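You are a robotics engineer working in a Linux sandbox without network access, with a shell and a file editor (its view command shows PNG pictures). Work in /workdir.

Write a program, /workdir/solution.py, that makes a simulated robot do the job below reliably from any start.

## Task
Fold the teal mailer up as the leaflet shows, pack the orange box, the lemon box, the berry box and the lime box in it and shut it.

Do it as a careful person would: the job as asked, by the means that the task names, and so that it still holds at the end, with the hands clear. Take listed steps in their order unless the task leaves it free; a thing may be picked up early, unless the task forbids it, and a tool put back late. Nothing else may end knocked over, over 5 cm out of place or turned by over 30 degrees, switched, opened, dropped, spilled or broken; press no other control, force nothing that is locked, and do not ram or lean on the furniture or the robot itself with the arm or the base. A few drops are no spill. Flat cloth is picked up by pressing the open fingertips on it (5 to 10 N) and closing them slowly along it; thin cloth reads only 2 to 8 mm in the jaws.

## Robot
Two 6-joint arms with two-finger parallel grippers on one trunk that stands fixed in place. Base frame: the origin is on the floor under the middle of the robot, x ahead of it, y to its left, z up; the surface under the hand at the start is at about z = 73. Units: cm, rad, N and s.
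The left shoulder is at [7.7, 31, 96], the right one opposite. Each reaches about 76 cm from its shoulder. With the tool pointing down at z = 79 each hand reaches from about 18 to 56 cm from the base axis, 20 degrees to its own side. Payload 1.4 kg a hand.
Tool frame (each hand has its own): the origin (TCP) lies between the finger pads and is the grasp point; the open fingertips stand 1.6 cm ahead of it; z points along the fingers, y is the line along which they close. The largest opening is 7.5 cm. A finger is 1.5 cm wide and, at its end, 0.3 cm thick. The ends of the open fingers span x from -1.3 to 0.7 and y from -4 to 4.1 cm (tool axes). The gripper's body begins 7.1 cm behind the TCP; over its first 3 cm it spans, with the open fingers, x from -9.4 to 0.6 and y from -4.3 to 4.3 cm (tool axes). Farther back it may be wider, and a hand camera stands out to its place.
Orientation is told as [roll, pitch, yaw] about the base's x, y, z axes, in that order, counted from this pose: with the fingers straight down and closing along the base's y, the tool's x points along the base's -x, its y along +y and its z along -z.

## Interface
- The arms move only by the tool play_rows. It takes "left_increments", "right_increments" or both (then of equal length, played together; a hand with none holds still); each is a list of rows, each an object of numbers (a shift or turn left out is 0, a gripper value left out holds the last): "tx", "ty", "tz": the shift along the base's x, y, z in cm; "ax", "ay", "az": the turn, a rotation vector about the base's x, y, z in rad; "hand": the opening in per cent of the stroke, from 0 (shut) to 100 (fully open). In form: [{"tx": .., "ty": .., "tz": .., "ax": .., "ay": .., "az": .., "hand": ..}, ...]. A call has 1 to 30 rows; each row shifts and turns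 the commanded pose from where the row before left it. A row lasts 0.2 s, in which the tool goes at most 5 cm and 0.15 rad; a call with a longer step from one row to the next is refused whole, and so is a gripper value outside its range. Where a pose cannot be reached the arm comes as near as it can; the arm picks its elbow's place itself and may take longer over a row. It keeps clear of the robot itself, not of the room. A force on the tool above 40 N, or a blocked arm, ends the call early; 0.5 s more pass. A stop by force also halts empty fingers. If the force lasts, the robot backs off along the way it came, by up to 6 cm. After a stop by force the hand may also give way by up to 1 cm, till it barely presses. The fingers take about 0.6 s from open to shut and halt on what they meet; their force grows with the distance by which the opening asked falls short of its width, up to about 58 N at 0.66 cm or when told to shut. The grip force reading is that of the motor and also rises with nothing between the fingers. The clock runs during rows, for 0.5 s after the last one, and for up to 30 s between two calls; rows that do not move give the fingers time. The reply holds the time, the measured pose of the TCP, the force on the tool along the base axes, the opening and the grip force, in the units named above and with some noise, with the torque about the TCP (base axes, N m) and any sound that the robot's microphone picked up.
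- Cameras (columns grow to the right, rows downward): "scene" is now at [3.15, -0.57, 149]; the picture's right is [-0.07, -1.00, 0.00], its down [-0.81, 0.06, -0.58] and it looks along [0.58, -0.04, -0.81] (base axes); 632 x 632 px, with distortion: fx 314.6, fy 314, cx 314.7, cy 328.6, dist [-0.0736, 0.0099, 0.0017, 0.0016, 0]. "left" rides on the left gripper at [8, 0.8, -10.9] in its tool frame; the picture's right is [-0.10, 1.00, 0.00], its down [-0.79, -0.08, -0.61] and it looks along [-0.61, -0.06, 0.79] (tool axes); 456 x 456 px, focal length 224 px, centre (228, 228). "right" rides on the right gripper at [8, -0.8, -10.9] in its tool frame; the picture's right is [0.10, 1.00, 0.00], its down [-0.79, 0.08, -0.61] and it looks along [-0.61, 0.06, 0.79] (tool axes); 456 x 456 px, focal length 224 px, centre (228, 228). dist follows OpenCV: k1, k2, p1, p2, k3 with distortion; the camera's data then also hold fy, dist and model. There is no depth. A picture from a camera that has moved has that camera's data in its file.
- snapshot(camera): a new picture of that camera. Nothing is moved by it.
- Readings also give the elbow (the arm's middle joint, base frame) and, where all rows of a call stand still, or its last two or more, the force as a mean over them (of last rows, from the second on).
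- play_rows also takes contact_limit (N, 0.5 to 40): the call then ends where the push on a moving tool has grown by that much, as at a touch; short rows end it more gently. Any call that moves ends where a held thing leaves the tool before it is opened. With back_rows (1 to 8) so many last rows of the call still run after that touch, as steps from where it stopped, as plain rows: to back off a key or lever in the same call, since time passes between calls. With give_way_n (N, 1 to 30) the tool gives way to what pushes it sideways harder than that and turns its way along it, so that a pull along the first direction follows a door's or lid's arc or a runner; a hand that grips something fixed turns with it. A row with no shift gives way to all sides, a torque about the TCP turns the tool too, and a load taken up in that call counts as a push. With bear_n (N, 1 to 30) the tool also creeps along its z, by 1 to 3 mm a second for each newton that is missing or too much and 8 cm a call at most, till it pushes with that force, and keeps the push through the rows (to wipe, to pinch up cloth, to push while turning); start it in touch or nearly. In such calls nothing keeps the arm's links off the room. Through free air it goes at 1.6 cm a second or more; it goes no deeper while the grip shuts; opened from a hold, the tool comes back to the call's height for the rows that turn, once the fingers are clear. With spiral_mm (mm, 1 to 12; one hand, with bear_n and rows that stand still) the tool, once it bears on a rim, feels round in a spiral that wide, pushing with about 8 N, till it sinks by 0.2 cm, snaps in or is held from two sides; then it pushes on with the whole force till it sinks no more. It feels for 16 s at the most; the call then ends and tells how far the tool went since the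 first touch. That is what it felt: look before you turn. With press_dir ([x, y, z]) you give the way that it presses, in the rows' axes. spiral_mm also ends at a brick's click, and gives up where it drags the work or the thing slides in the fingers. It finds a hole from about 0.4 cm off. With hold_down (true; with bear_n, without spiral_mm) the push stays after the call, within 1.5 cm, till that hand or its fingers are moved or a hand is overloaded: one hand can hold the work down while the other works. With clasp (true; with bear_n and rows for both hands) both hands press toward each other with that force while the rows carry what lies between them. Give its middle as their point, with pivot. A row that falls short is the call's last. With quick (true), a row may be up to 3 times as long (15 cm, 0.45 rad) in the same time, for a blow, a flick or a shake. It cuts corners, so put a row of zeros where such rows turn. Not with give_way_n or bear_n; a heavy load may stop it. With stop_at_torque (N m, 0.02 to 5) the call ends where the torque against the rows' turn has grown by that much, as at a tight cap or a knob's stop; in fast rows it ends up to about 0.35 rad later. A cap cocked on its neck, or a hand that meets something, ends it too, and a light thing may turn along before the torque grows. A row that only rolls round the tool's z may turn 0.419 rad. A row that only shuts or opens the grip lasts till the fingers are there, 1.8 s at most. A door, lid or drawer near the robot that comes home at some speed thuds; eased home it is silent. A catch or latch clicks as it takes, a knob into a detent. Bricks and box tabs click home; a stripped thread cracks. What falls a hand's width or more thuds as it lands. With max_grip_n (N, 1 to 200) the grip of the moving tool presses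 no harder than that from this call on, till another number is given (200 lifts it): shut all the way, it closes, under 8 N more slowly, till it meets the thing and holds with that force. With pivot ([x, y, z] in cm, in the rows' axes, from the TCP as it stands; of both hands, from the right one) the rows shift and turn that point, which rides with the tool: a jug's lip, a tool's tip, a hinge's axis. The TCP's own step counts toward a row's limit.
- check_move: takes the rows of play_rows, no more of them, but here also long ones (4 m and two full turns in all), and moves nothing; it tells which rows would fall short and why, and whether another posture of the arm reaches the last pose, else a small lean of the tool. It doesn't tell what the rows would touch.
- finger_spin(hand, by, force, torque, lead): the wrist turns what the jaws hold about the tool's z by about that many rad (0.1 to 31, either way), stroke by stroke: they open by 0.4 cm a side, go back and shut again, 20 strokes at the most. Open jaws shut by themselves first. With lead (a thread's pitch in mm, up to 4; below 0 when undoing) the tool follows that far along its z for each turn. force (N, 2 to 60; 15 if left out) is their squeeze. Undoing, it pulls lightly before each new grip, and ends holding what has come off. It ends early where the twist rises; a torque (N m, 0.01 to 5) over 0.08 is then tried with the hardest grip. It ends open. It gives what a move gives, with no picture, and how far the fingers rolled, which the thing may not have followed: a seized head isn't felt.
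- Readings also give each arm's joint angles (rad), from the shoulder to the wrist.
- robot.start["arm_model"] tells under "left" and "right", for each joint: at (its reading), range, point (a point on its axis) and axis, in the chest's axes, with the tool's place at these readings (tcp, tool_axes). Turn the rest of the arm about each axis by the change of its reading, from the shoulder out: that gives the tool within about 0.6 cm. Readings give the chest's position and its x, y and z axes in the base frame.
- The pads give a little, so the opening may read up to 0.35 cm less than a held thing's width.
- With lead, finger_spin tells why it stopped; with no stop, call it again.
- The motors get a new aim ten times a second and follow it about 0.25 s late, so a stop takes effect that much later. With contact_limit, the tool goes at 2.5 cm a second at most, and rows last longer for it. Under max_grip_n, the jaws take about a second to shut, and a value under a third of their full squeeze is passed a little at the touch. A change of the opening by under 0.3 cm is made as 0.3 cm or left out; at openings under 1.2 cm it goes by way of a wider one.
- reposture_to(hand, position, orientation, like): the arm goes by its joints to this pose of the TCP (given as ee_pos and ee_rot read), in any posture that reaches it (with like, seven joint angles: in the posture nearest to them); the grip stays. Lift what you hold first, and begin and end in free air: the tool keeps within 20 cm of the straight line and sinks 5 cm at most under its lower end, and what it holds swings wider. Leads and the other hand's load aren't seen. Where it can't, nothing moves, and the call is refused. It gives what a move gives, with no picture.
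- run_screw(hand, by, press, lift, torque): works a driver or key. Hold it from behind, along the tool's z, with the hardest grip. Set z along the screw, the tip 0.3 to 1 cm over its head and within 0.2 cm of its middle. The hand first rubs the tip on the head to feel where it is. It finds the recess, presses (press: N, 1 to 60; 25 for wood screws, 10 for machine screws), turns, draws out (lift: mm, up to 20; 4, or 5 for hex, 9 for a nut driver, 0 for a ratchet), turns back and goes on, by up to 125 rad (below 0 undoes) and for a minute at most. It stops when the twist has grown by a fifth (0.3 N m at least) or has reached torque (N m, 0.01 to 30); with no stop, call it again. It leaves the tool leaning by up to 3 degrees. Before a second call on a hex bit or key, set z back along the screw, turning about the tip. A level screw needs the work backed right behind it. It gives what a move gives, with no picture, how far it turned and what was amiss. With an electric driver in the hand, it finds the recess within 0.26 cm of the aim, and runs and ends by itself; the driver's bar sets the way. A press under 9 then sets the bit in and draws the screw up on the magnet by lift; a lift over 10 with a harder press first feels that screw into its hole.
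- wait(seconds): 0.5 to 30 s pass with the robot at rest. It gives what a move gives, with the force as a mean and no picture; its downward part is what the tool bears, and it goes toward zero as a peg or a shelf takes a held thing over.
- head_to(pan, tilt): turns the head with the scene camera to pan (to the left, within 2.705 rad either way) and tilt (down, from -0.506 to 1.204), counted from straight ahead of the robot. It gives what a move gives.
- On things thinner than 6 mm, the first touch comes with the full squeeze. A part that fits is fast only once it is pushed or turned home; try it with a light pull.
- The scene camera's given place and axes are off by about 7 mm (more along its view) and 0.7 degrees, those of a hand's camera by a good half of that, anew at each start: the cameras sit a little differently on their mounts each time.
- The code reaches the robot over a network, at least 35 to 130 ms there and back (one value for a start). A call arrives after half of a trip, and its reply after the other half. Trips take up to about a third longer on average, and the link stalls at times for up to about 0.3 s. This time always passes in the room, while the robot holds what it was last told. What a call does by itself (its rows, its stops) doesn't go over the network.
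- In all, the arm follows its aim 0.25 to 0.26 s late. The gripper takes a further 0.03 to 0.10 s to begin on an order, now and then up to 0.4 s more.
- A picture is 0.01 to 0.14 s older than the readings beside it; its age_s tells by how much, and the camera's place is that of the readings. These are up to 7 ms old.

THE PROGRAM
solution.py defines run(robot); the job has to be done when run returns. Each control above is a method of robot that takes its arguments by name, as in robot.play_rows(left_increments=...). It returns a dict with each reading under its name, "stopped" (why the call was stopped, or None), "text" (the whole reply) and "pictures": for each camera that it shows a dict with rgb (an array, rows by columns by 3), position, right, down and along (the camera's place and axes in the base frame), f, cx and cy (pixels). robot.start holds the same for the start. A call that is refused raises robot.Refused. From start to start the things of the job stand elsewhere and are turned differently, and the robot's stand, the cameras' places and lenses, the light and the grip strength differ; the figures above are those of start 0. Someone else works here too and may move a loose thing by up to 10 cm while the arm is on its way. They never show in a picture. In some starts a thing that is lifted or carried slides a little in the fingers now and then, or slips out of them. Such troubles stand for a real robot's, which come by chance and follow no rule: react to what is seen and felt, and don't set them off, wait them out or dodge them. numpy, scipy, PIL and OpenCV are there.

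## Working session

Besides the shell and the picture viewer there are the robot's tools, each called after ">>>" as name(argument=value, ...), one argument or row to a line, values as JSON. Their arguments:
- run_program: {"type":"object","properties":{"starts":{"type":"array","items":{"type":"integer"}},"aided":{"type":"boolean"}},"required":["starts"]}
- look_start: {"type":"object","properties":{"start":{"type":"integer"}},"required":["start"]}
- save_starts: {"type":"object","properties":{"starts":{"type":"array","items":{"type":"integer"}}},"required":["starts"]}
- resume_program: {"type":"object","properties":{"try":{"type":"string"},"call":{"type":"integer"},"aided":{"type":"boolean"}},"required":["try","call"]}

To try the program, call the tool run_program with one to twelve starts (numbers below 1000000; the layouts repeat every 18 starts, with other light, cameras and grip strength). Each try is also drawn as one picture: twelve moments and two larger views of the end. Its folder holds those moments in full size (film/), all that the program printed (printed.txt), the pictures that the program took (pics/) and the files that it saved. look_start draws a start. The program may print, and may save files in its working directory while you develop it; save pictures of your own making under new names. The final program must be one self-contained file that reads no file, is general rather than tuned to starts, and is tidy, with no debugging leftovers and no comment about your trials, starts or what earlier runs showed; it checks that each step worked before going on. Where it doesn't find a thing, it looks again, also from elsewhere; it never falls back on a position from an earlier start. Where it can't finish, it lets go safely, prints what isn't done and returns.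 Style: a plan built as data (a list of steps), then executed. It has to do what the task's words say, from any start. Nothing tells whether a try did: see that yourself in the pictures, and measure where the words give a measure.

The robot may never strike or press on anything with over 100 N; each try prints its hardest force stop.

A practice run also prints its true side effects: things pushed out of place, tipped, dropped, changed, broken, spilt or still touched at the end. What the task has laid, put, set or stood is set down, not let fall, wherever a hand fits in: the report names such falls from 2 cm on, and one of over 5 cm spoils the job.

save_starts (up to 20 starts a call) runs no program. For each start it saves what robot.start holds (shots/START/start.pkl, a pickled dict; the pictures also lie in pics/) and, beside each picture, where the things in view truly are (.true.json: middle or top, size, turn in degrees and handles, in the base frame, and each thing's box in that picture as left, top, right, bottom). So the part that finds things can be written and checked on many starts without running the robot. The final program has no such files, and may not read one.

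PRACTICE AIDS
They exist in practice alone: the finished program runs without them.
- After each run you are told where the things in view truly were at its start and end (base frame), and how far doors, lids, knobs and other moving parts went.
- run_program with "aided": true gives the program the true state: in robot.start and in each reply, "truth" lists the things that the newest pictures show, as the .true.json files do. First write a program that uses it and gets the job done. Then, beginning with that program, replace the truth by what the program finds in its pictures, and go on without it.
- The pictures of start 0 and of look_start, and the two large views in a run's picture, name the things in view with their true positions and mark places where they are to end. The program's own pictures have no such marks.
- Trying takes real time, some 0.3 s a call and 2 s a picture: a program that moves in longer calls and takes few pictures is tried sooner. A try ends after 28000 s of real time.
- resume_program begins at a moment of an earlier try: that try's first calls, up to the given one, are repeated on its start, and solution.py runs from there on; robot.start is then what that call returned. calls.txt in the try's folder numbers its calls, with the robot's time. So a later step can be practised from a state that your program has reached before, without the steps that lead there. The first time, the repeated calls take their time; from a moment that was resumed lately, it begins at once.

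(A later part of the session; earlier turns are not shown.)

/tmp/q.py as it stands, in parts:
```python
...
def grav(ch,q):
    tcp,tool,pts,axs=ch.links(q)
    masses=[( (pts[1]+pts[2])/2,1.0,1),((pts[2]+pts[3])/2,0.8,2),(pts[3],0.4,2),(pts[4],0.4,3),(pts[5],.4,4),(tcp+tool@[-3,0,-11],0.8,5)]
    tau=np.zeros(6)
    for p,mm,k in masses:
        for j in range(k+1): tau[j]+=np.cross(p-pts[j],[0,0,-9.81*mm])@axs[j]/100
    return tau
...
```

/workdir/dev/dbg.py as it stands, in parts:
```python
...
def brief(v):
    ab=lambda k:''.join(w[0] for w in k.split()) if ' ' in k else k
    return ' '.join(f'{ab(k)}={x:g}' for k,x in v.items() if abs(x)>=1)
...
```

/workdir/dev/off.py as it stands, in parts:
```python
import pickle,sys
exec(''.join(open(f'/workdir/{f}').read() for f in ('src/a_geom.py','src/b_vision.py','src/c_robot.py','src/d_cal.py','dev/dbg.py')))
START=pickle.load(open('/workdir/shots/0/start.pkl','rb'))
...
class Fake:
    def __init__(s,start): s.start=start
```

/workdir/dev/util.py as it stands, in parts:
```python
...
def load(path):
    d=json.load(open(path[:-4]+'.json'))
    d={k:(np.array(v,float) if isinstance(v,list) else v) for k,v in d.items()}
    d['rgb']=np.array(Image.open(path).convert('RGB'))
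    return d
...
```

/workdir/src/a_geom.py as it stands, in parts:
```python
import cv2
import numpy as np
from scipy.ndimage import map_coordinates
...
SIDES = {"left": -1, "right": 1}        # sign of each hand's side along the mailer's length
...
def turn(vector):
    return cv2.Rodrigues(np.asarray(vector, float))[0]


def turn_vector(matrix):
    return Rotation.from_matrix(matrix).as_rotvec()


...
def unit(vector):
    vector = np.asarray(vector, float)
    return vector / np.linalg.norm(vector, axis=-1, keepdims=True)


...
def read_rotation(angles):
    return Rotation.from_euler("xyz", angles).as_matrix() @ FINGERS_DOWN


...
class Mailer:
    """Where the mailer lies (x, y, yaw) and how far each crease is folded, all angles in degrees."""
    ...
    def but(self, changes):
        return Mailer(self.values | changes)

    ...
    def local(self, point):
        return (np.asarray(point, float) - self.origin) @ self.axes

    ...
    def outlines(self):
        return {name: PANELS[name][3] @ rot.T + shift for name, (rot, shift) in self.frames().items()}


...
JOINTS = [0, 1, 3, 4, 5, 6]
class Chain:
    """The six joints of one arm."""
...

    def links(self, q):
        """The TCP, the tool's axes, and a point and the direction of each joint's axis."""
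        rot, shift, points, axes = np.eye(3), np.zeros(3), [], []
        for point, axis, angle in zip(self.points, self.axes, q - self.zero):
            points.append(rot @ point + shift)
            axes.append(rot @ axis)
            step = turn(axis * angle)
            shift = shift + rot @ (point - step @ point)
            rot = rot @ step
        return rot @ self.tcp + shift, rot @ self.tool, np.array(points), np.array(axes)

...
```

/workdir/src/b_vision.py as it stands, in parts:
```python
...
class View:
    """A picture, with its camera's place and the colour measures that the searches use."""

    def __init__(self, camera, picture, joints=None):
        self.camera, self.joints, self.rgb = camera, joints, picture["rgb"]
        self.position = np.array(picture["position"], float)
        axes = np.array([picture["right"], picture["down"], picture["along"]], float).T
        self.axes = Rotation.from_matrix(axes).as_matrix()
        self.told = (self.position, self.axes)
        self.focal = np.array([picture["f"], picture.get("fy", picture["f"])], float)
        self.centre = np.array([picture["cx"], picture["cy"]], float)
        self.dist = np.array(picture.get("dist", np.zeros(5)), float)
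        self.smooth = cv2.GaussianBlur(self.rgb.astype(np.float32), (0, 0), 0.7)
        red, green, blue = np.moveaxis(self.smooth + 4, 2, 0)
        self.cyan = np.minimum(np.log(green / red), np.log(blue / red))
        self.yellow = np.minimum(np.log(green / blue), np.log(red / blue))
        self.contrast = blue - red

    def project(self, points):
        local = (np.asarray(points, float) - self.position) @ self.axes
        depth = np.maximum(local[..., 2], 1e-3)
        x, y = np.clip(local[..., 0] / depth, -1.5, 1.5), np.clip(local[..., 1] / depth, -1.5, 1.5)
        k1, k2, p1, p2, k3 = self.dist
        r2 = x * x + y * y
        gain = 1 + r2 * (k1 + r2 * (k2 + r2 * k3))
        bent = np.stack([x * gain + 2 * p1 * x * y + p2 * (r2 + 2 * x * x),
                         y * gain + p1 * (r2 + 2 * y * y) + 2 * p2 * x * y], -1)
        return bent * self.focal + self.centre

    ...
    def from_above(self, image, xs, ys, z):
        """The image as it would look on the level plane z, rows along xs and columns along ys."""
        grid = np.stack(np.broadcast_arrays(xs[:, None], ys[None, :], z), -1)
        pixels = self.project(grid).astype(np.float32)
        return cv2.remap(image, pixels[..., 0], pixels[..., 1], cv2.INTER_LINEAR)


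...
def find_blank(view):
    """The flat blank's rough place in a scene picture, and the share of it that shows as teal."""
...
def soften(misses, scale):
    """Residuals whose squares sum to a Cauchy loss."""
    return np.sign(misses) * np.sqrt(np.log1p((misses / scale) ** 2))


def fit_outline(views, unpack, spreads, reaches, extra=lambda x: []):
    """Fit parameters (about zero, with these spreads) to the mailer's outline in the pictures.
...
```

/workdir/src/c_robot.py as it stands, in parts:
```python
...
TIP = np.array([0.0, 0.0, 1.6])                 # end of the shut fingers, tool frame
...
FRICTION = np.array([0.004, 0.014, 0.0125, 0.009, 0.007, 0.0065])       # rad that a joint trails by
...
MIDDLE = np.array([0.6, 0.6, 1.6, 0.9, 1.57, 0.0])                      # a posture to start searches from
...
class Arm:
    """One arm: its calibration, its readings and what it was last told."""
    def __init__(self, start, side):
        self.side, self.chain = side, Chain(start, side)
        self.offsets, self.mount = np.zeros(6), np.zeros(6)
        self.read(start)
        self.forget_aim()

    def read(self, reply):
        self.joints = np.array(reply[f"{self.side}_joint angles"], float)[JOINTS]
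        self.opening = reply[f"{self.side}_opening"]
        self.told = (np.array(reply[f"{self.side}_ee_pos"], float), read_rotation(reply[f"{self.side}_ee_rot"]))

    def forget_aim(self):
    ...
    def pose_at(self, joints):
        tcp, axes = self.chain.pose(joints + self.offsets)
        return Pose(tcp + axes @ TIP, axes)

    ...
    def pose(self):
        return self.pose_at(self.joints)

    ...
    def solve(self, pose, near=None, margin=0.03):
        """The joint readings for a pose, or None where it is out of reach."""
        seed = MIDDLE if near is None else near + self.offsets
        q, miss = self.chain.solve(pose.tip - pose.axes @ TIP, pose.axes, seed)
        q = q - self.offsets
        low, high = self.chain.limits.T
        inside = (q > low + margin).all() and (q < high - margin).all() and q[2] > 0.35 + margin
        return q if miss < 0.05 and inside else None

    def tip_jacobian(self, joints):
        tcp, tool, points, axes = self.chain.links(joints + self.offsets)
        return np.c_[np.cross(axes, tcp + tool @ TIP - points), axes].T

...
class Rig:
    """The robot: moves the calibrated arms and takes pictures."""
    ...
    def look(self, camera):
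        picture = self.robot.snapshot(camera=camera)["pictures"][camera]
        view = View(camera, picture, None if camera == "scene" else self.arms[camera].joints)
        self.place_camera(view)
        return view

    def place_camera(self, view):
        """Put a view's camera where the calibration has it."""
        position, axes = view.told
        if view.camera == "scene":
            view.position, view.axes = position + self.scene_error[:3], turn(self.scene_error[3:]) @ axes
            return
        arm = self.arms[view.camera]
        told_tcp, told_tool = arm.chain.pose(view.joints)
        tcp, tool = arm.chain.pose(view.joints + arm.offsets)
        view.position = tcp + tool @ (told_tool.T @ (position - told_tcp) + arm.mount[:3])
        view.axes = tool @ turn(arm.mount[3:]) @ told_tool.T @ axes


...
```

```bash
cd /workdir; cat > /tmp/q3.py <<'E'
exec(open('/tmp/q.py').read().split("G={")[0])
GA={'off':(6,.05),'mp':(3,.5),'mr':(3,.02),'base':(3,2),'baser':(3,.02),'grav':(6,.01),'back':(6,.005),'gsign':(6,.005),'load':(6,.01),'gain':(6,.02),'pts':(18,.3),'axs':(18,.01),'sin':(12,.01),'len':(2,.5)}
GW={'wxy':(2,2),'wz':(1,1),'wyaw':(1,.02),'wtilt':(2,.02),'scale':(1,.02),'cg':(6,.01)}
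def prep(only):
    L=[o for o in O if only is None or o['tag'] in only]
    for o in L:
        a=rig.arms[o['h']]
        t,R=a.chain.pose(o['q']); o['Rm']=R.T@o['told'][1]; o['pm']=R.T@(o['told'][0]-t); o['g']=grav(a.chain,o['q'])
        o['tau']=-a.tip_jacobian(o['q']).T@o['F']/100
        w,V=np.linalg.eigh(np.linalg.inv(np.linalg.inv(o['H'])*0.2**2+np.diag([.02**2]*3+[.0007**2]*3))); o['W']=(V*np.sqrt(w)).T
        o['s']=np.clip((o['q']-o['prev'])/.01,-1,1)
    return L
def fit(groups,show=True,only=('free','above')):
    L=prep(only)
    keys=[(h,g) for h in SIDES for g in groups if g in GA]+[('w',g) for g in groups if g in GW]; A=GA|GW
    sp=np.concatenate([[A[g][1]]*A[g][0] for _,g in keys])
    def un(x):
        P={h:{g:np.zeros(n) for g,(n,_) in A.items()} for h in ('left','right','w')}; k=0
        for h,g in keys: P[h][g]=x[k:k+A[g][0]]; k+=A[g][0]
        return P
    C=np.array([37,0,73.])
    def errs(x):
        PP=un(x); W=PP['w']; E=[]; T=[]; CH={}
        for h in SIDES:
            P=PP[h]; ch=CH[h]=copy.copy(rig.arms[h].chain); ch.points=ch.points+P['pts'].reshape(6,3); ch.axes=unit(ch.axes+P['axs'].reshape(6,3))
        WR=turn(np.r_[W['wtilt'],W['wyaw']]); Wt=np.r_[W['wxy'],W['wz']]
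        for o in L:
            P=PP[o['h']]
            q=o['q']+P['off']+(P['grav']+W['cg'])*o['g']+P['back']*o['s']+P['gsign']*np.tanh(o['g']/.1)+P['load']*o['tau']+P['gain']*(o['q']-MIDDLE)+P['sin'][:6]*np.sin(2*o['q'])+P['sin'][6:]*np.cos(2*o['q'])
            t,R=CH[o['h']].pose(q); B=turn(P['baser']); S0=np.array([6,-30*SIDES[o['h']],92]); t=B@(t-S0)+S0+P['base']; R=B@R
            p=t+R@(o['pm']+P['mp']); Rc=R@turn(P['mr'])@o['Rm']
            e=np.r_[WR.T@(p-C-Wt)/(1+W['scale'])+C-o['p'],turn_vector(WR.T@Rc@o['R'].T)]; E.append(e); T.append(e[:3]+np.cross(e[3:],t+R@TIP-p))
        return np.array(E),np.array(T)
    f=lambda x:np.r_[np.concatenate([o['W']@e for o,e in zip(L,errs(x)[0])]),x/sp]
    r=least_squares(f,np.zeros(len(sp)),x_scale=sp,max_nfev=6); E,T=errs(r.x); P=un(r.x)
    print('+'.join(groups),'chi %.2f'%np.sqrt(2*r.cost/len(L)/6),'tip rms',np.sqrt((T**2).mean(0)),'rot',np.degrees(np.sqrt((E[:,3:]**2).mean(0))))
    if show:
        print('    ','; '.join(f"{h[0]}.{g} {P[h][g] if g in('mp','base','pts','wxy','wz') else 100*P[h][g] if g=='scale' else np.degrees(P[h][g])}" for h,g in keys))
    return E,T,L
if __name__=='__main__':
    B=['off','mp','mr','wxy','wz','wyaw']
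    for ex in ([],['scale'],['scale','wtilt'],['scale','grav'],['scale','back'],['scale','gain'],['scale','base'],['scale','baser'],['scale','base','baser'],['scale','axs'],['scale','sin']): fit(B+ex,show='axs' not in ex and 'sin' not in ex)
E
time python /tmp/q3.py
```

```text
off+mp+mr+wxy+wz+wyaw chi 3.82 tip rms [0.09 0.1  0.07] rot [0.2  0.17 0.25]
     l.off [ 0.72  0.01 -0.4  -2.68  0.43  0.45]; l.mp [ 0.2  -0.35 -0.47]; l.mr [ 0.16  0.22 -1.07]; r.off [-1.39 -0.27  0.73 -1.41 -0.72 -1.24]; r.mp [-0.1   0.48  0.16]; r.mr [-0.2  -0.24  0.9 ]; w.wxy [ 1.14 -0.45]; w.wz [0.19]; w.wyaw [-1.17]
off+mp+mr+wxy+wz+wyaw+scale chi 3.76 tip rms [0.08 0.09 0.07] rot [0.2  0.17 0.25]
     l.off [ 0.72  0.12 -0.52 -2.66  0.43  0.43]; l.mp [ 0.24 -0.34 -0.56]; l.mr [ 0.19  0.22 -1.04]; r.off [-1.5  -0.27  0.75 -1.45 -0.74 -1.13]; r.mp [-0.06  0.45  0.09]; r.mr [-0.23 -0.22  0.75]; w.wxy [ 1.17 -0.48]; w.wz [0.11]; w.wyaw [-1.22]; w.scale [0.62]
off+mp+mr+wxy+wz+wyaw+scale+wtilt chi 3.27 tip rms [0.07 0.09 0.05] rot [0.18 0.18 0.2 ]
     l.off [ 0.64  0.71 -0.4  -2.65  0.04  0.39]; l.mp [ 0.2  -0.34 -0.58]; l.mr [ 0.19  0.24 -1.14]; r.off [-1.35  0.48  0.61 -1.43 -1.21 -0.14]; r.mp [-0.04  0.26  0.11]; r.mr [-0.15 -0.31  0.06]; w.wxy [ 0.81 -0.36]; w.wz [-0.29]; w.wyaw [-1.22]; w.scale [0.39]; w.wtilt [0.11 0.84]
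off+mp+mr+wxy+wz+wyaw+scale+grav chi 3.48 tip rms [0.07 0.09 0.07] rot [0.19 0.13 0.24]
     l.off [ 0.7  -1.19 -0.33 -2.45  0.36  0.68]; l.mp [ 0.3  -0.27 -0.44]; l.mr [ 0.11  0.14 -0.82]; l.grav [ 0.    0.09 -0.05  0.54  0.23  2.34]; r.off [-1.44 -1.14  1.29 -1.36 -0.66 -1.21]; r.mp [-0.04  0.45  0.24]; r.mr [-0.41 -0.26  0.85]; r.grav [ 0.    0.04 -0.09  0.43  0.99  0.27]; w.wxy [ 1.11 -0.45]; w.wz [0.2]; w.wyaw [-1.17]; w.scale [0.79]
off+mp+mr+wxy+wz+wyaw+scale+back chi 3.01 tip rms [0.07 0.06 0.07] rot [0.2  0.15 0.19]
     l.off [ 0.66  0.38 -0.75 -2.67  0.41  1.54]; l.mp [ 0.19 -0.05 -0.57]; l.mr [0.21 0.14 0.14]; l.back [-0.18 -0.03 -0.04 -0.07 -0.09 -0.06]; r.off [-1.45 -0.01  0.44 -1.4  -0.69 -0.98]; r.mp [-0.09  0.45  0.12]; r.mr [-0.25 -0.27  0.65]; r.back [-0.13 -0.08 -0.1  -0.11 -0.12 -0.11]; w.wxy [ 1.24 -0.45]; w.wz [0.19]; w.wyaw [-1.23]; w.scale [-0.03]
off+mp+mr+wxy+wz+wyaw+scale+gain chi 3.33 tip rms [0.07 0.09 0.07] rot [0.19 0.14 0.22]
     l.off [ 0.77 -0.15 -0.55 -2.45  0.34  0.69]; l.mp [ 0.16 -0.28 -0.59]; l.mr [ 0.11  0.08 -0.75]; l.gain [-0.82 -0.2  -0.7  -0.73 -0.2   0.01]; r.off [-1.3  -0.54  0.56 -1.12 -0.66 -1.2 ]; r.mp [-0.14  0.45  0.14]; r.mr [-0.32 -0.37  0.82]; r.gain [-0.57 -0.19 -0.42 -0.53 -0.46 -0.18]; w.wxy [ 1.12 -0.43]; w.wz [0.5]; w.wyaw [-1.22]; w.scale [-0.12]
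off+mp+mr+wxy+wz+wyaw+scale+base chi 3.72 tip rms [0.09 0.09 0.07] rot [0.2  0.17 0.25]
     l.off [-0.23  0.28 -0.55 -2.8   0.43  0.53]; l.mp [ 0.27 -0.34 -0.53]; l.mr [ 0.15  0.22 -1.02]; l.base [-0.94  0.06  0.08]; r.off [-0.35 -0.31  0.58 -1.26 -0.73 -1.26]; r.mp [-0.08  0.5   0.04]; r.mr [-0.21 -0.22  0.97]; r.base [ 0.18 -0.12 -0.21]; w.wxy [0.76 0.07]; w.wz [0.03]; w.wyaw [-0.18]; w.scale [0.7]
off+mp+mr+wxy+wz+wyaw+scale+baser chi 3.19 tip rms [0.07 0.09 0.05] rot [0.17 0.17 0.19]
     l.off [ 0.62  0.09 -0.2  -2.76  0.04  0.26]; l.mp [ 0.22 -0.36 -0.54]; l.mr [ 0.21  0.21 -1.26]; l.baser [ 0.23 -0.38 -0.  ]; r.off [-1.07  0.22  0.63 -1.41 -1.32  0.07]; r.mp [-0.03  0.22  0.1 ]; r.mr [-0.15 -0.31 -0.11]; r.baser [-0.36 -0.74 -0.27]; w.wxy [ 1.08 -0.38]; w.wz [0.12]; w.wyaw [-1.21]; w.scale [0.4]
off+mp+mr+wxy+wz+wyaw+scale+base+baser chi 3.08 tip rms [0.07 0.08 0.05] rot [0.16 0.17 0.19]
     l.off [-0.13  0.17 -0.4  -2.79  0.04  0.49]; l.mp [ 0.26 -0.37 -0.52]; l.mr [ 0.12  0.21 -1.22]; l.base [-0.89  0.16  0.03]; l.baser [ 0.31 -0.29  0.02]; r.off [-0.07  0.34  0.37 -1.21 -1.34 -0.  ]; r.mp [-0.04  0.27  0.07]; r.mr [-0.1  -0.35  0.21]; r.base [ 0.21 -0.27 -0.18]; r.baser [-0.36 -0.85 -0.01]; w.wxy [0.68 0.12]; w.wz [0.04]; w.wyaw [-0.22]; w.scale [0.59]
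off+mp+mr+wxy+wz+wyaw+scale+axs chi 3.02 tip rms [0.07 0.09 0.05] rot [0.17 0.15 0.19]
off+mp+mr+wxy+wz+wyaw+scale+sin chi 3.31 tip rms [0.08 0.08 0.07] rot [0.2  0.14 0.22]
real	1m22.369s
user	1m28.137s
sys	0m0.136s
```

```bash
cd /workdir; sed -i "s/'len':(2,.5)}/'len':(2,.5),'sin1':(12,.02),'sin3':(12,.005),'cross':(36,.01)}/; s/+P\['sin'\]\[6:\]\*np.cos(2\*o\['q'\])/+P['sin'][6:]*np.cos(2*o['q'])+P['sin1'][:6]*np.sin(o['q'])+P['sin1'][6:]*np.cos(o['q'])+P['sin3'][:6]*np.sin(3*o['q'])+P['sin3'][6:]*np.cos(3*o['q'])+P['cross'].reshape(6,6)@(o['q']-MIDDLE)/" /tmp/q3.py; cat > /tmp/q4.py <<'E'
exec(open('/tmp/q3.py').read().split("if __name__")[0])
B=['off','mp','mr','back']
k=int(sys.argv[1])
for ex in ([['grav','gsign'],['sin1','sin','sin3','grav'],['cross'],['base','grav']],[['base','baser','grav'],['pts','grav'],['pts','axs','grav'],['base','baser','grav','sin']])[k]: fit(B+ex,show='cross' not in ex and 'sin3' not in ex)
E
(OMP_NUM_THREADS=1 python /tmp/q4.py 0 > /tmp/o0 & OMP_NUM_THREADS=1 python /tmp/q4.py 1 > /tmp/o1; wait); cat /tmp/o0 /tmp/o1
```

```text
off+mp+mr+back+grav+gsign chi 5.20 tip rms [0.12 0.17 0.1 ] rot [0.35 0.18 0.23]
     l.off [ 1.13 -4.81  2.95 -3.72  0.63  6.  ]; l.mp [ 0.37  0.64 -0.22]; l.mr [-0.1   0.17  3.05]; l.back [-0.08 -0.    0.    0.16  0.05  0.04]; l.grav [-0.    0.24  0.    0.38  0.52  0.3 ]; l.gsign [-0.   -0.05  0.03  0.03  0.36  0.5 ]; r.off [-0.03 -2.46  2.93 -2.21 -0.66 -1.  ]; r.mp [-0.01  0.48  0.45]; r.mr [-0.22 -0.4   0.82]; r.back [-0.09 -0.09 -0.07 -0.02 -0.11 -0.13]; r.grav [-0.    0.1  -0.1   0.29  1.14 -0.17]; r.gsign [-0.   -0.02  0.03  0.29  0.   -0.07]
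off+mp+mr+back+sin1+sin+sin3+grav chi 4.18 tip rms [0.1  0.13 0.08] rot [0.29 0.19 0.2 ]
off+mp+mr+back+cross chi 2.50 tip rms [0.08 0.07 0.04] rot [0.14 0.14 0.13]
off+mp+mr+back+base+grav chi 2.79 tip rms [0.07 0.07 0.07] rot [0.19 0.13 0.18]
     l.off [-0.48 -0.   -1.32 -2.67  0.35  1.54]; l.mp [ 0.24 -0.06 -0.42]; l.mr [0.11 0.07 0.08]; l.back [-0.18 -0.03 -0.03 -0.05 -0.1  -0.06]; l.base [-1.88 -0.14 -0.1 ]; l.grav [-0.    0.04  0.06  0.41  0.13  0.98]; r.off [-0.11 -0.82  0.76 -1.21 -0.61 -1.07]; r.mp [-0.1   0.48  0.2 ]; r.mr [-0.33 -0.34  0.85]; r.back [-0.13 -0.08 -0.08 -0.08 -0.11 -0.12]; r.base [-0.52 -0.31 -0.36]; r.grav [ 0.    0.04 -0.07  0.33  0.38 -1.45]
off+mp+mr+back+base+baser+grav chi 1.92 tip rms [0.05 0.06 0.04] rot [0.14 0.12 0.12]
     l.off [-0.39  0.24 -1.   -2.67 -0.01  1.57]; l.mp [ 0.24 -0.09 -0.42]; l.mr [ 0.1   0.09 -0.03]; l.back [-0.17 -0.04 -0.03 -0.04 -0.08 -0.1 ]; l.base [-1.76 -0.12 -0.15]; l.baser [ 0.05 -0.57  0.06]; l.grav [0.   0.04 0.03 0.37 0.57 0.77]; r.off [ 0.1   0.21  0.3  -1.18 -1.29  0.21]; r.mp [-0.06  0.23  0.22]; r.mr [-0.24 -0.42  0.  ]; r.back [-0.14 -0.06 -0.04 -0.05 -0.1  -0.03]; r.base [-0.39 -0.48 -0.33]; r.baser [-0.1  -1.22  0.02]; r.grav [-0.    0.05 -0.02  0.33  0.95  0.51]
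off+mp+mr+back+pts+grav chi 2.64 tip rms [0.06 0.06 0.05] rot [0.18 0.12 0.18]
     l.off [-0.48 -4.39  3.66 -3.77  0.33  1.93]; l.mp [ 0.88 -0.93 -0.16]; l.mr [0.1  0.05 0.47]; l.back [-0.18 -0.04 -0.01 -0.03 -0.1  -0.06]; l.pts [-1.61 -0.16 -0.   -1.14  0.71  0.03 -0.17  0.11 -0.29 -0.01  0.01  0.18 -0.49 -0.78 -0.4  -0.64 -0.91 -0.01]; l.grav [0.   0.11 0.   0.7  0.09 1.03]; r.off [-0.21 -0.38  1.08 -2.   -0.62 -0.73]; r.mp [0.06 0.17 0.26]; r.mr [-0.36 -0.31  0.42]; r.back [-0.12 -0.04 -0.04 -0.06 -0.11 -0.12]; r.pts [-0.32 -0.56  0.    0.02 -0.01 -0.37  0.04 -0.02 -0.45 -0.07  0.04 -0.11 -0.29 -0.46  0.12 -0.12 -0.19  0.  ]; r.grav [ 0.    0.02 -0.02  0.27  0.58 -1.39]
off+mp+mr+back+pts+axs+grav chi 1.88 tip rms [0.05 0.06 0.04] rot [0.14 0.11 0.12]
     l.off [ 0.43 -4.35  3.77 -3.65  0.13  2.59]; l.mp [ 0.52 -0.55 -0.1 ]; l.mr [-0.02 -0.15  0.2 ]; l.back [-0.17 -0.05 -0.03 -0.03 -0.08 -0.07]; l.pts [-1.65 -0.2  -0.02 -1.25  0.76  0.06 -0.23  0.14 -0.29 -0.04  0.03  0.16 -0.23 -0.37 -0.37 -0.28 -0.48 -0.01]; l.axs [ 0.5   0.14  0.   -0.6   0.36  0.32 -0.52  0.31  0.16 -0.61  0.37  0.14  0.41  0.68  0.09 -0.23 -0.09 -0.  ]; l.grav [-0.    0.09  0.01  0.62  0.45  0.97]; r.off [-0.62 -0.59  0.81 -1.87 -1.53 -0.52]; r.mp [ 0.2  -0.12  0.29]; r.mr [-0.54 -0.54  0.11]; r.back [-0.13 -0.04 -0.03 -0.05 -0.1  -0.02]; r.pts [-0.38 -0.62 -0.01  0.07 -0.04 -0.35  0.03 -0.01 -0.42 -0.04  0.03 -0.13 -0.26 -0.42  0.15 -0.26 -0.39  0.  ]; r.axs [-1.17  0.06 -0.02 -0.47  0.28  0.7  -0.41  0.25  0.65 -0.42  0.26  0.49 -0.3  -0.49  0.    0.14  0.27 -0.  ]; r.grav [-0.    0.04 -0.02  0.3   1.07  0.57]
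off+mp+mr+back+base+baser+grav+sin chi 1.83 tip rms [0.05 0.06 0.04] rot [0.14 0.12 0.12]
     l.off [-0.66  0.03 -0.65 -2.91 -0.17  1.57]; l.mp [ 0.24 -0.09 -0.39]; l.mr [ 0.08  0.1  -0.05]; l.back [-0.17 -0.04 -0.04 -0.05 -0.08 -0.06]; l.base [-1.76 -0.11 -0.11]; l.baser [ 0.21 -0.51  0.1 ]; l.grav [ 0.    0.03 -0.01  0.53  0.57  0.78]; l.sin [ 0.32  0.16  0.02  0.18 -0.01  0.03  0.06  0.08  0.09 -0.02 -0.09  0.11]; r.off [-0.12  0.82 -0.6  -1.07 -1.49  0.29]; r.mp [-0.07  0.21  0.26]; r.mr [-0.24 -0.41 -0.12]; r.back [-0.14 -0.06 -0.05 -0.05 -0.1  -0.02]; r.base [-0.42 -0.51 -0.24]; r.baser [-0.1  -1.19 -0.02]; r.grav [-0.   -0.02  0.14  0.01  0.91 -0.15]; r.sin [ 0.23  0.31 -0.07 -0.07  0.09 -0.06  0.1  -0.18  0.09  0.12 -0.2  -0.02]
```

```bash
cd /workdir; python - <<'E'
import pickle,numpy as np,cv2
D=pickle.load(open('runs/014_start5/data.pkl','rb'))
ims=[]
for h in ('left','right'):
    L=[d for d in D if d['h']==h and d['tag']=='free' and d['op']>7]
    a=L[0]['pic']['rgb']; mx=np.max([d['pic']['rgb'] for d in L[:5]],0)
    ims.append(np.hstack([a,mx]))
cv2.imwrite('/tmp/g.png',np.vstack(ims)[...,::-1])
E
```

```text
(no output)
```

View /tmp/g.png

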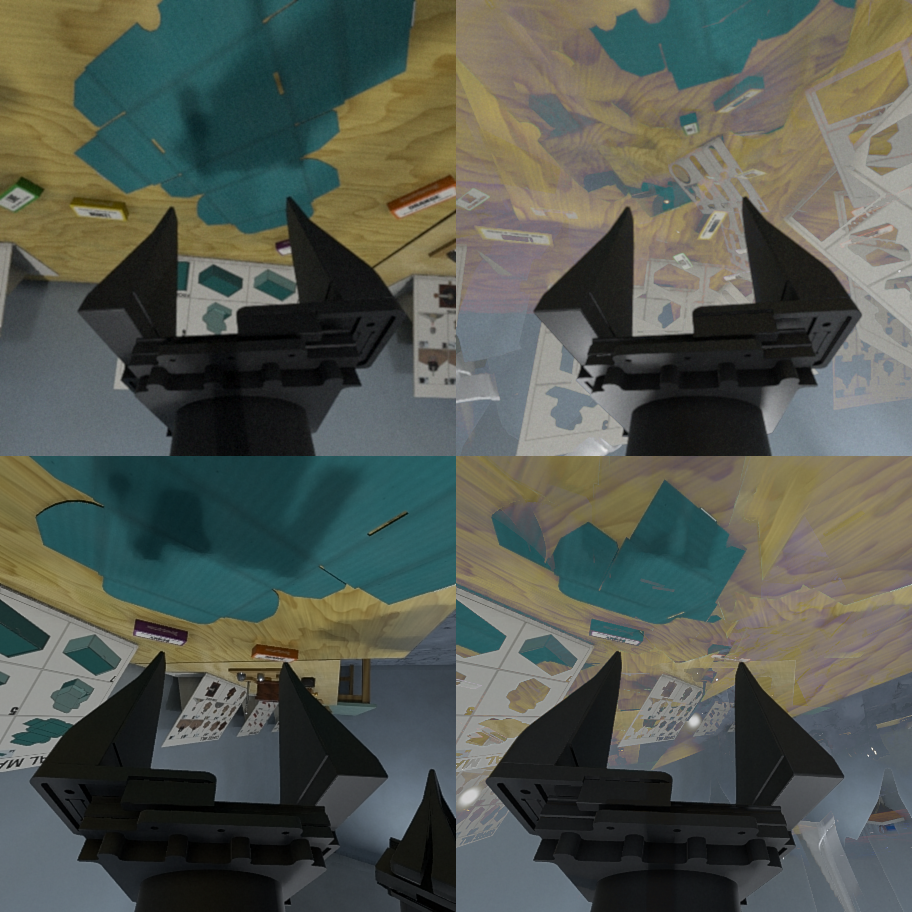

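```bash
cd /workdir; python - <<'E'
import re
p='src/a_geom.py'; s=open(p).read()
s=s.replace('''    def links(self, q):
        """The TCP''','''    def adjusted(self, offsets, shift, tilt):
        """This chain with offsets in its joints, and with its shoulder shifted and tilted."""
        chain, rot, shoulder = copy.copy(self), turn(np.r_[tilt, 0.0]), self.points[0]
        chain.zero, chain.axes, chain.tool = self.zero - offsets, self.axes @ rot.T, rot @ self.tool
        chain.points, chain.tcp = ((p - shoulder) @ rot.T + shoulder + shift for p in (self.points, self.tcp))
        return chain

    def links(self, q):
        """The TCP''')
s=s.replace("import cv2\n","import copy\n\nimport cv2\n",1)
open(p,'w').write(s)
p='src/c_robot.py'; s=open(p).read()
s=s.replace('''        self.side, self.chain = side, Chain(start, side)
        self.offsets, self.mount = np.zeros(6), np.zeros(6)
''','''        self.side, self.chain = side, Chain(start, side)
        self.true, self.mount = self.chain, np.zeros(6)
''')
s=s.replace("self.chain.pose(joints + self.offsets)","self.true.pose(joints)")
s=s.replace('''        seed = MIDDLE if near is None else near + self.offsets
        q, miss = self.chain.solve(pose.tip - pose.axes @ TIP, pose.axes, seed)
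        q = q - self.offsets
''','''        q, miss = self.true.solve(pose.tip - pose.axes @ TIP, pose.axes, MIDDLE if near is None else near)
''')
s=s.replace("self.chain.links(joints + self.offsets)","self.true.links(joints)")
s=s.replace('''        view = View(camera, picture, None if camera == "scene" else self.arms[camera].joints)
        self.place_camera(view)''','''        view = View(camera, picture)
        if camera in self.arms:
            view.ride_on(self.arms[camera])
        self.place_camera(view)''')
s=s.replace('''        position, axes = view.told
        if view.camera == "scene":
            view.position, view.axes = position + self.scene_error[:3], turn(self.scene_error[3:]) @ axes
            return
        arm = self.arms[view.camera]
        told_tcp, told_tool = arm.chain.pose(view.joints)
        tcp, tool = arm.chain.pose(view.joints + arm.offsets)
        view.position = tcp + tool @ (told_tool.T @ (position - told_tcp) + arm.mount[:3])
        view.axes = tool @ turn(arm.mount[3:]) @ told_tool.T @ axes
''','''        position, axes = view.told
        if view.camera in self.arms:
            arm = self.arms[view.camera]
            tcp, tool = arm.true.pose(view.joints)
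            view.position, view.axes = tcp + tool @ (position + arm.mount[:3]), tool @ turn(arm.mount[3:]) @ axes
        else:
            view.position, view.axes = position + self.scene_error[:3], turn(self.scene_error[3:]) @ axes
''')
s=s.replace('''        self.joints = np.array(reply[f"{self.side}_joint angles"], float)[JOINTS]
        self.opening = reply[f"{self.side}_opening"]
        self.told = (np.array(reply[f"{self.side}_ee_pos"], float), read_rotation(reply[f"{self.side}_ee_rot"]))
''','''        self.joints = np.array(reply[f"{self.side}_joint angles"], float)[JOINTS]
        self.opening = reply[f"{self.side}_opening"]
        self.told = (np.array(reply[f"{self.side}_ee_pos"], float), read_rotation(reply[f"{self.side}_ee_rot"]))
''')
open(p,'w').write(s)
p='src/b_vision.py'; s=open(p).read()
s=s.replace('''    def __init__(self, camera, picture, joints=None):
        self.camera, self.joints, self.rgb = camera, joints, picture["rgb"]''','''    def __init__(self, camera, picture):
        self.camera, self.joints, self.rgb = camera, None, picture["rgb"]''')
s=s.replace('''    def project(self, points):''','''    def ride_on(self, arm):
        """Keep the camera's place in the tool's frame, with the angles that the joints had."""
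        tcp, tool = arm.chain.pose(arm.joints)
        self.told = ((self.position - tcp) @ tool, tool.T @ self.axes)
        self.joints = arm.joints - BACKLASH * arm.lead / FRICTION

    def project(self, points):''')
open(p,'w').write(s)
p='src/c_robot.py'; s=open(p).read()
s=s.replace('''SAG = ''','''BACKLASH = np.array([0.0025, 0.001, 0.001, 0.001, 0.0017, 0.0015])      # rad that a link trails its motor by
SAG = ''')
open(p,'w').write(s)
E
cat > src/d_cal.py <<'E'


FINGERTIPS = np.array([[0.55, -3.87, 1.6], [0.55, 3.87, 1.6]])      # open, tool frame


def fingertip_misses(views):
    """Where the open fingertips show in one hand's pictures, as a function of its camera's mount error."""
    view = copy.copy(views[0])
    bright = np.max([other.smooth.max(2) for other in views], 0)
    position, axes = view.position, view.axes = view.told
    found = []
    for tip in FINGERTIPS:
        column, row = view.project(tip).astype(int)
        patch = cv2.resize(bright[row - 20:row + 40, column - 30:column + 30], None, fx=4, fy=4)
        dark = np.percentile(patch, 3)
        mask = patch < dark + 0.4 * (np.percentile(patch[:120], 50) - dark)
        _, labels, stats, _ = cv2.connectedComponentsWithStats(mask.astype(np.uint8))
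        rows, columns = np.nonzero(labels == 1 + stats[1:, cv2.CC_STAT_AREA].argmax())
        top = np.array([columns[rows < rows.min() + 8].mean(), rows.min()])
        found.append((top + 0.5) / 4 - 0.5 + [column - 30, row - 20])

    def misses(mount):
        view.position, view.axes = position + mount[:3], turn(mount[3:]) @ axes
        return (view.project(FINGERTIPS) - found).ravel()

    return misses


def calibrate(rig, views, mailer):
    """Fit the blank's place and the arms' and cameras' errors to pictures of the flat blank."""
    arms = list(rig.arms.values())
    tips = [fingertip_misses([view for view in views if view.camera == arm.side]) for arm in arms]
    per_arm = np.r_[[0.02] * 6, 0.8, 0.5, 0.4, 0.012, 0.012, [0.3] * 3, [0.006] * 3]
    spreads = np.r_[3.0, 3.0, 5.0, [0.6] * 3, [0.01] * 3, per_arm, per_arm]

    def unpack(x):
        rig.scene_error = x[3:9]
        for arm, errors in zip(arms, x[9:].reshape(2, -1)):
            arm.true, arm.mount = arm.chain.adjusted(errors[:6], errors[6:9], errors[9:11]), errors[11:]
        for view in views:
            rig.place_camera(view)
        return mailer.but({"x": mailer["x"] + x[0], "y": mailer["y"] + x[1], "yaw": mailer["yaw"] + x[2]})

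    def fingertips(_):
        return np.concatenate([4 * soften(misses(arm.mount), 1.5) for arm, misses in zip(arms, tips)])

    x, misses = fit_outline(views, unpack, spreads, [24, 14, 8, 4, 2.5, 2], fingertips)
    return unpack(x), misses
E
cat > /tmp/t.py <<'E'
exec(open('/workdir/dev/off.py').read())
np.set_printoptions(precision=2,suppress=True,linewidth=200)
for h in SIDES:
    R=[]
    for s in range(18):
        S=pickle.load(open(f'shots/{s}/start.pkl','rb')); a=Arm(S,h); v=View(h,S['pictures'][h]); v.ride_on(a)
        try: R.append(fingertip_misses([v])(np.zeros(6)))
        except Exception as e: print(s,e)
    R=np.array(R); print(h,R.T,np.median(R,0),sep='\n')
E
python /tmp/t.py
```

```text
left
[[  5.64   1.84  -4.69  -3.74  -3.42  -3.53   0.72   7.84   2.96  -2.72  27.28   8.11   5.36   4.6   30.03  -4.69  16.24   3.32]
 [ -1.59   6.25  -1.23  -4.46  -1.83  -0.69  -1.14  -5.17   1.12   2.35  20.65   7.32  -4.19  -4.83   1.93  -7.74  20.87  -1.87]
 [  1.26  -4.72  -2.32  -7.25  -4.22  -3.23  -1.08   7.81  -1.76  -5.87  -9.06   3.62  -5.38  -3.48  -1.18  -6.5  -28.79   3.03]
 [ -0.8    7.6   -1.51  -4.22  -0.83  -0.89  -0.39  -4.81   1.01   2.62  -1.68   7.9   -3.05  -3.86  -0.21  -7.67   6.49  -1.46]]
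[ 3.14 -1.18 -3.35 -0.86]
right
[[ -5.99   3.22   3.4    5.56   2.82   6.85   3.91   9.4    5.61   8.21  -7.54   5.38   8.15   3.53  -1.26   0.26   3.94   2.37]
 [ -7.9    0.24   2.95  -2.27  -0.59  -1.14  -4.26  -1.14   2.63   4.02   0.86 -11.44  -0.46   5.95  -0.41   0.83   2.6   -4.17]
 [ -4.89  -6.12   0.81   6.3   -4.53   2.01   4.51   1.93   4.79   0.32  -4.92   2.25  -4.12  -2.     1.28  -1.47  -6.46  -4.85]
 [ -7.75  -1.67   1.65  -1.72  -0.95  -1.98  -3.44  -1.55   2.47   3.93   0.9  -10.73  -1.57   5.53  -0.17   0.46   1.68  -3.76]]
[ 3.72 -0.44 -0.58 -1.25]
```

```bash
cd /workdir; sed -i 's/\[\[0.55, -3.87, 1.6\], \[0.55, 3.87, 1.6\]\]/[[0.5, -4.03, 1.6], [0.5, 4.03, 1.6]]/' src/d_cal.py; cat > /tmp/t.py <<'E'
exec(open('/workdir/dev/off.py').read())
import time
np.set_printoptions(precision=2,suppress=True,linewidth=200)
S=pickle.load(open('shots/5/start.pkl','rb')); D=pickle.load(open('runs/014_start5/data.pkl','rb')); O=pickle.load(open('/tmp/pnp.pkl','rb'))
T=Mailer({'x':37.2,'y':.6,'yaw':-57.0})
for lo,n in ((0,5),(5,6),(0,11)):
    rig=Rig(Fake(S)); sv=View('scene',S['pictures']['scene']); m,_=find_blank(sv); views=[sv]
    def mk(d):
        a=rig.arms[d['h']]; a.joints=d['q']; a.lead=np.clip(3*(d['q']-d['prev']),-FRICTION,FRICTION); v=View(d['h'],d['pic']); v.ride_on(a); return v
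    for h in SIDES: views+=[mk(d) for d in [d for d in D if d['h']==h and d['op']>7][lo:lo+n]]
    t=time.time(); m,mi=calibrate(rig,views,m); print(brief(m.values),'%.0fs'%(time.time()-t),[round(float(np.median(abs(k))),2) for k in mi],rig.scene_error[:3])
    for h in SIDES:
        a=rig.arms[h]; E={}
        for d,o in zip(D,O):
            if d['h']!=h: continue
            v=mk(d); Rt=o['R']@(turn(a.mount[3:])@v.told[1]).T; tip=o['p']-Rt@(v.told[0]+a.mount[:3])+Rt@TIP
            E.setdefault(d['tag'],[]).append(np.r_[m.local(a.pose_at(d['q']).tip)-T.local(tip),T.local(tip)[2]])
        print(h,a.mount[:3],np.degrees(a.mount[3:]),'free',np.mean(E['free'],0)[:3],np.std(E['free'],0)[:3]); print('   touch',np.array(E['touch']).ravel(),'\n   l25',np.array(E['load25']).ravel())
E
python /tmp/t.py
```

```text
x=37.8649 yaw=-57.8949 13s [0.08, 0.14, 0.24, 0.14, 0.12, 0.28, 0.23, 0.48, 0.42, 0.18, 0.36] [ 0.46  0.34 -0.24]
left [ 0.31 -0.19 -0.41] [ 0.07 -0.05 -0.04] free [0.03 0.   0.  ] [0.1  0.1  0.07]
   touch [-0.01 -0.3  -0.06  0.25 -0.11 -0.07 -0.12  0.37 -0.01 -0.09  0.03  0.18] 
   l25 [-0.25 -0.36 -0.22  0.27 -0.81 -0.08 -0.54  0.47 -0.85  0.01 -0.45  0.2 ]
right [-0.07  0.34  0.1 ] [0.01 0.02 0.1 ] free [-0.03 -0.02  0.02] [0.11 0.07 0.05]
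   touch [-0.1  -0.12 -0.08  0.01  0.07 -0.08 -0.07  0.22  0.05 -0.16 -0.05  0.12] 
   l25 [-0.13 -0.44 -0.34  0.01  0.14 -0.42 -0.32  0.23  0.2  -0.3  -0.3   0.08]
x=37.8597 yaw=-57.723 14s [0.09, 0.15, 0.21, 0.55, 0.23, 0.54, 0.16, 0.18, 0.26, 0.28, 0.34, 0.29, 0.23] [ 0.43  0.21 -0.25]
left [ 0.45 -0.25 -0.51] [-0.15 -0.14 -0.2 ] free [-0.18  0.04 -0.06] [0.15 0.12 0.14]
   touch [-0.1  -0.22 -0.02  0.15 -0.21  0.02 -0.18  0.32 -0.04 -0.1  -0.04  0.1 ] 
   l25 [-0.34 -0.28 -0.18  0.17 -0.9   0.01 -0.61  0.42 -0.87  0.01 -0.53  0.12]
right [0.16 0.34 0.03] [-0.01 -0.61 -0.23] free [-0.01 -0.03  0.03] [0.16 0.09 0.09]
   touch [-0.02 -0.17 -0.02 -0.15  0.21 -0.13 -0.08  0.11  0.07 -0.3  -0.05 -0.04] 
   l25 [-0.05 -0.49 -0.29 -0.15  0.27 -0.48 -0.33  0.12  0.22 -0.44 -0.3  -0.07]
x=37.8326 yaw=-57.8465 27s [0.08, 0.11, 0.29, 0.23, 0.31, 0.34, 0.17, 0.29, 0.48, 0.21, 0.96, 0.16, 0.27, 0.52, 0.36, 0.17, 0.31, 0.19, 0.21, 0.27, 0.35, 0.35, 0.21] [ 0.43  0.32 -0.23]
left [ 0.34 -0.25 -0.49] [-0.07 -0.05 -0.24] free [-0.03  0.   -0.01] [0.11 0.1  0.07]
   touch [-0.05 -0.27 -0.09  0.18 -0.15 -0.04 -0.15  0.31 -0.03 -0.09 -0.    0.12] 
   l25 [-0.29 -0.33 -0.25  0.2  -0.85 -0.04 -0.58  0.41 -0.87  0.02 -0.49  0.14]
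right [-0.04  0.35  0.12] [ 0.1  -0.22  0.19] free [-0.   -0.03  0.  ] [0.11 0.06 0.05]
   touch [-0.05 -0.12 -0.13  0.    0.12 -0.08 -0.11  0.21  0.13 -0.17 -0.1   0.11] 
   l25 [-0.08 -0.44 -0.4   0.    0.19 -0.42 -0.36  0.21  0.28 -0.3  -0.34  0.08]
```

```bash
cd /workdir; cat > /tmp/t.py <<'E'
exec(open('/workdir/dev/off.py').read())
ims=[]
xs=np.arange(90,10,-0.35); ys=np.arange(60,-60,-0.35)
for s in range(18):
    S=pickle.load(open(f'shots/{s}/start.pkl','rb')); v=View('scene',S['pictures']['scene'])
    im=v.from_above(v.rgb,xs,ys,73).copy()
    for O in Mailer(dict(x=40,y=0,yaw=-90)).outlines().values(): cv2.polylines(im,[np.round(np.c_[(60-O[:,1])/.35,(90-O[:,0])/.35]).astype(np.int32)],True,(255,0,0),1)
    cv2.putText(im,str(s),(3,16),0,.6,(255,0,0),2); ims.append(im)
ims+=[ims[0]*0]*2
cv2.imwrite('/tmp/g.png',np.vstack([np.hstack(ims[k:k+4]) for k in range(0,20,4)])[...,::-1])
E
python /tmp/t.py
```

```text
(no output)
```

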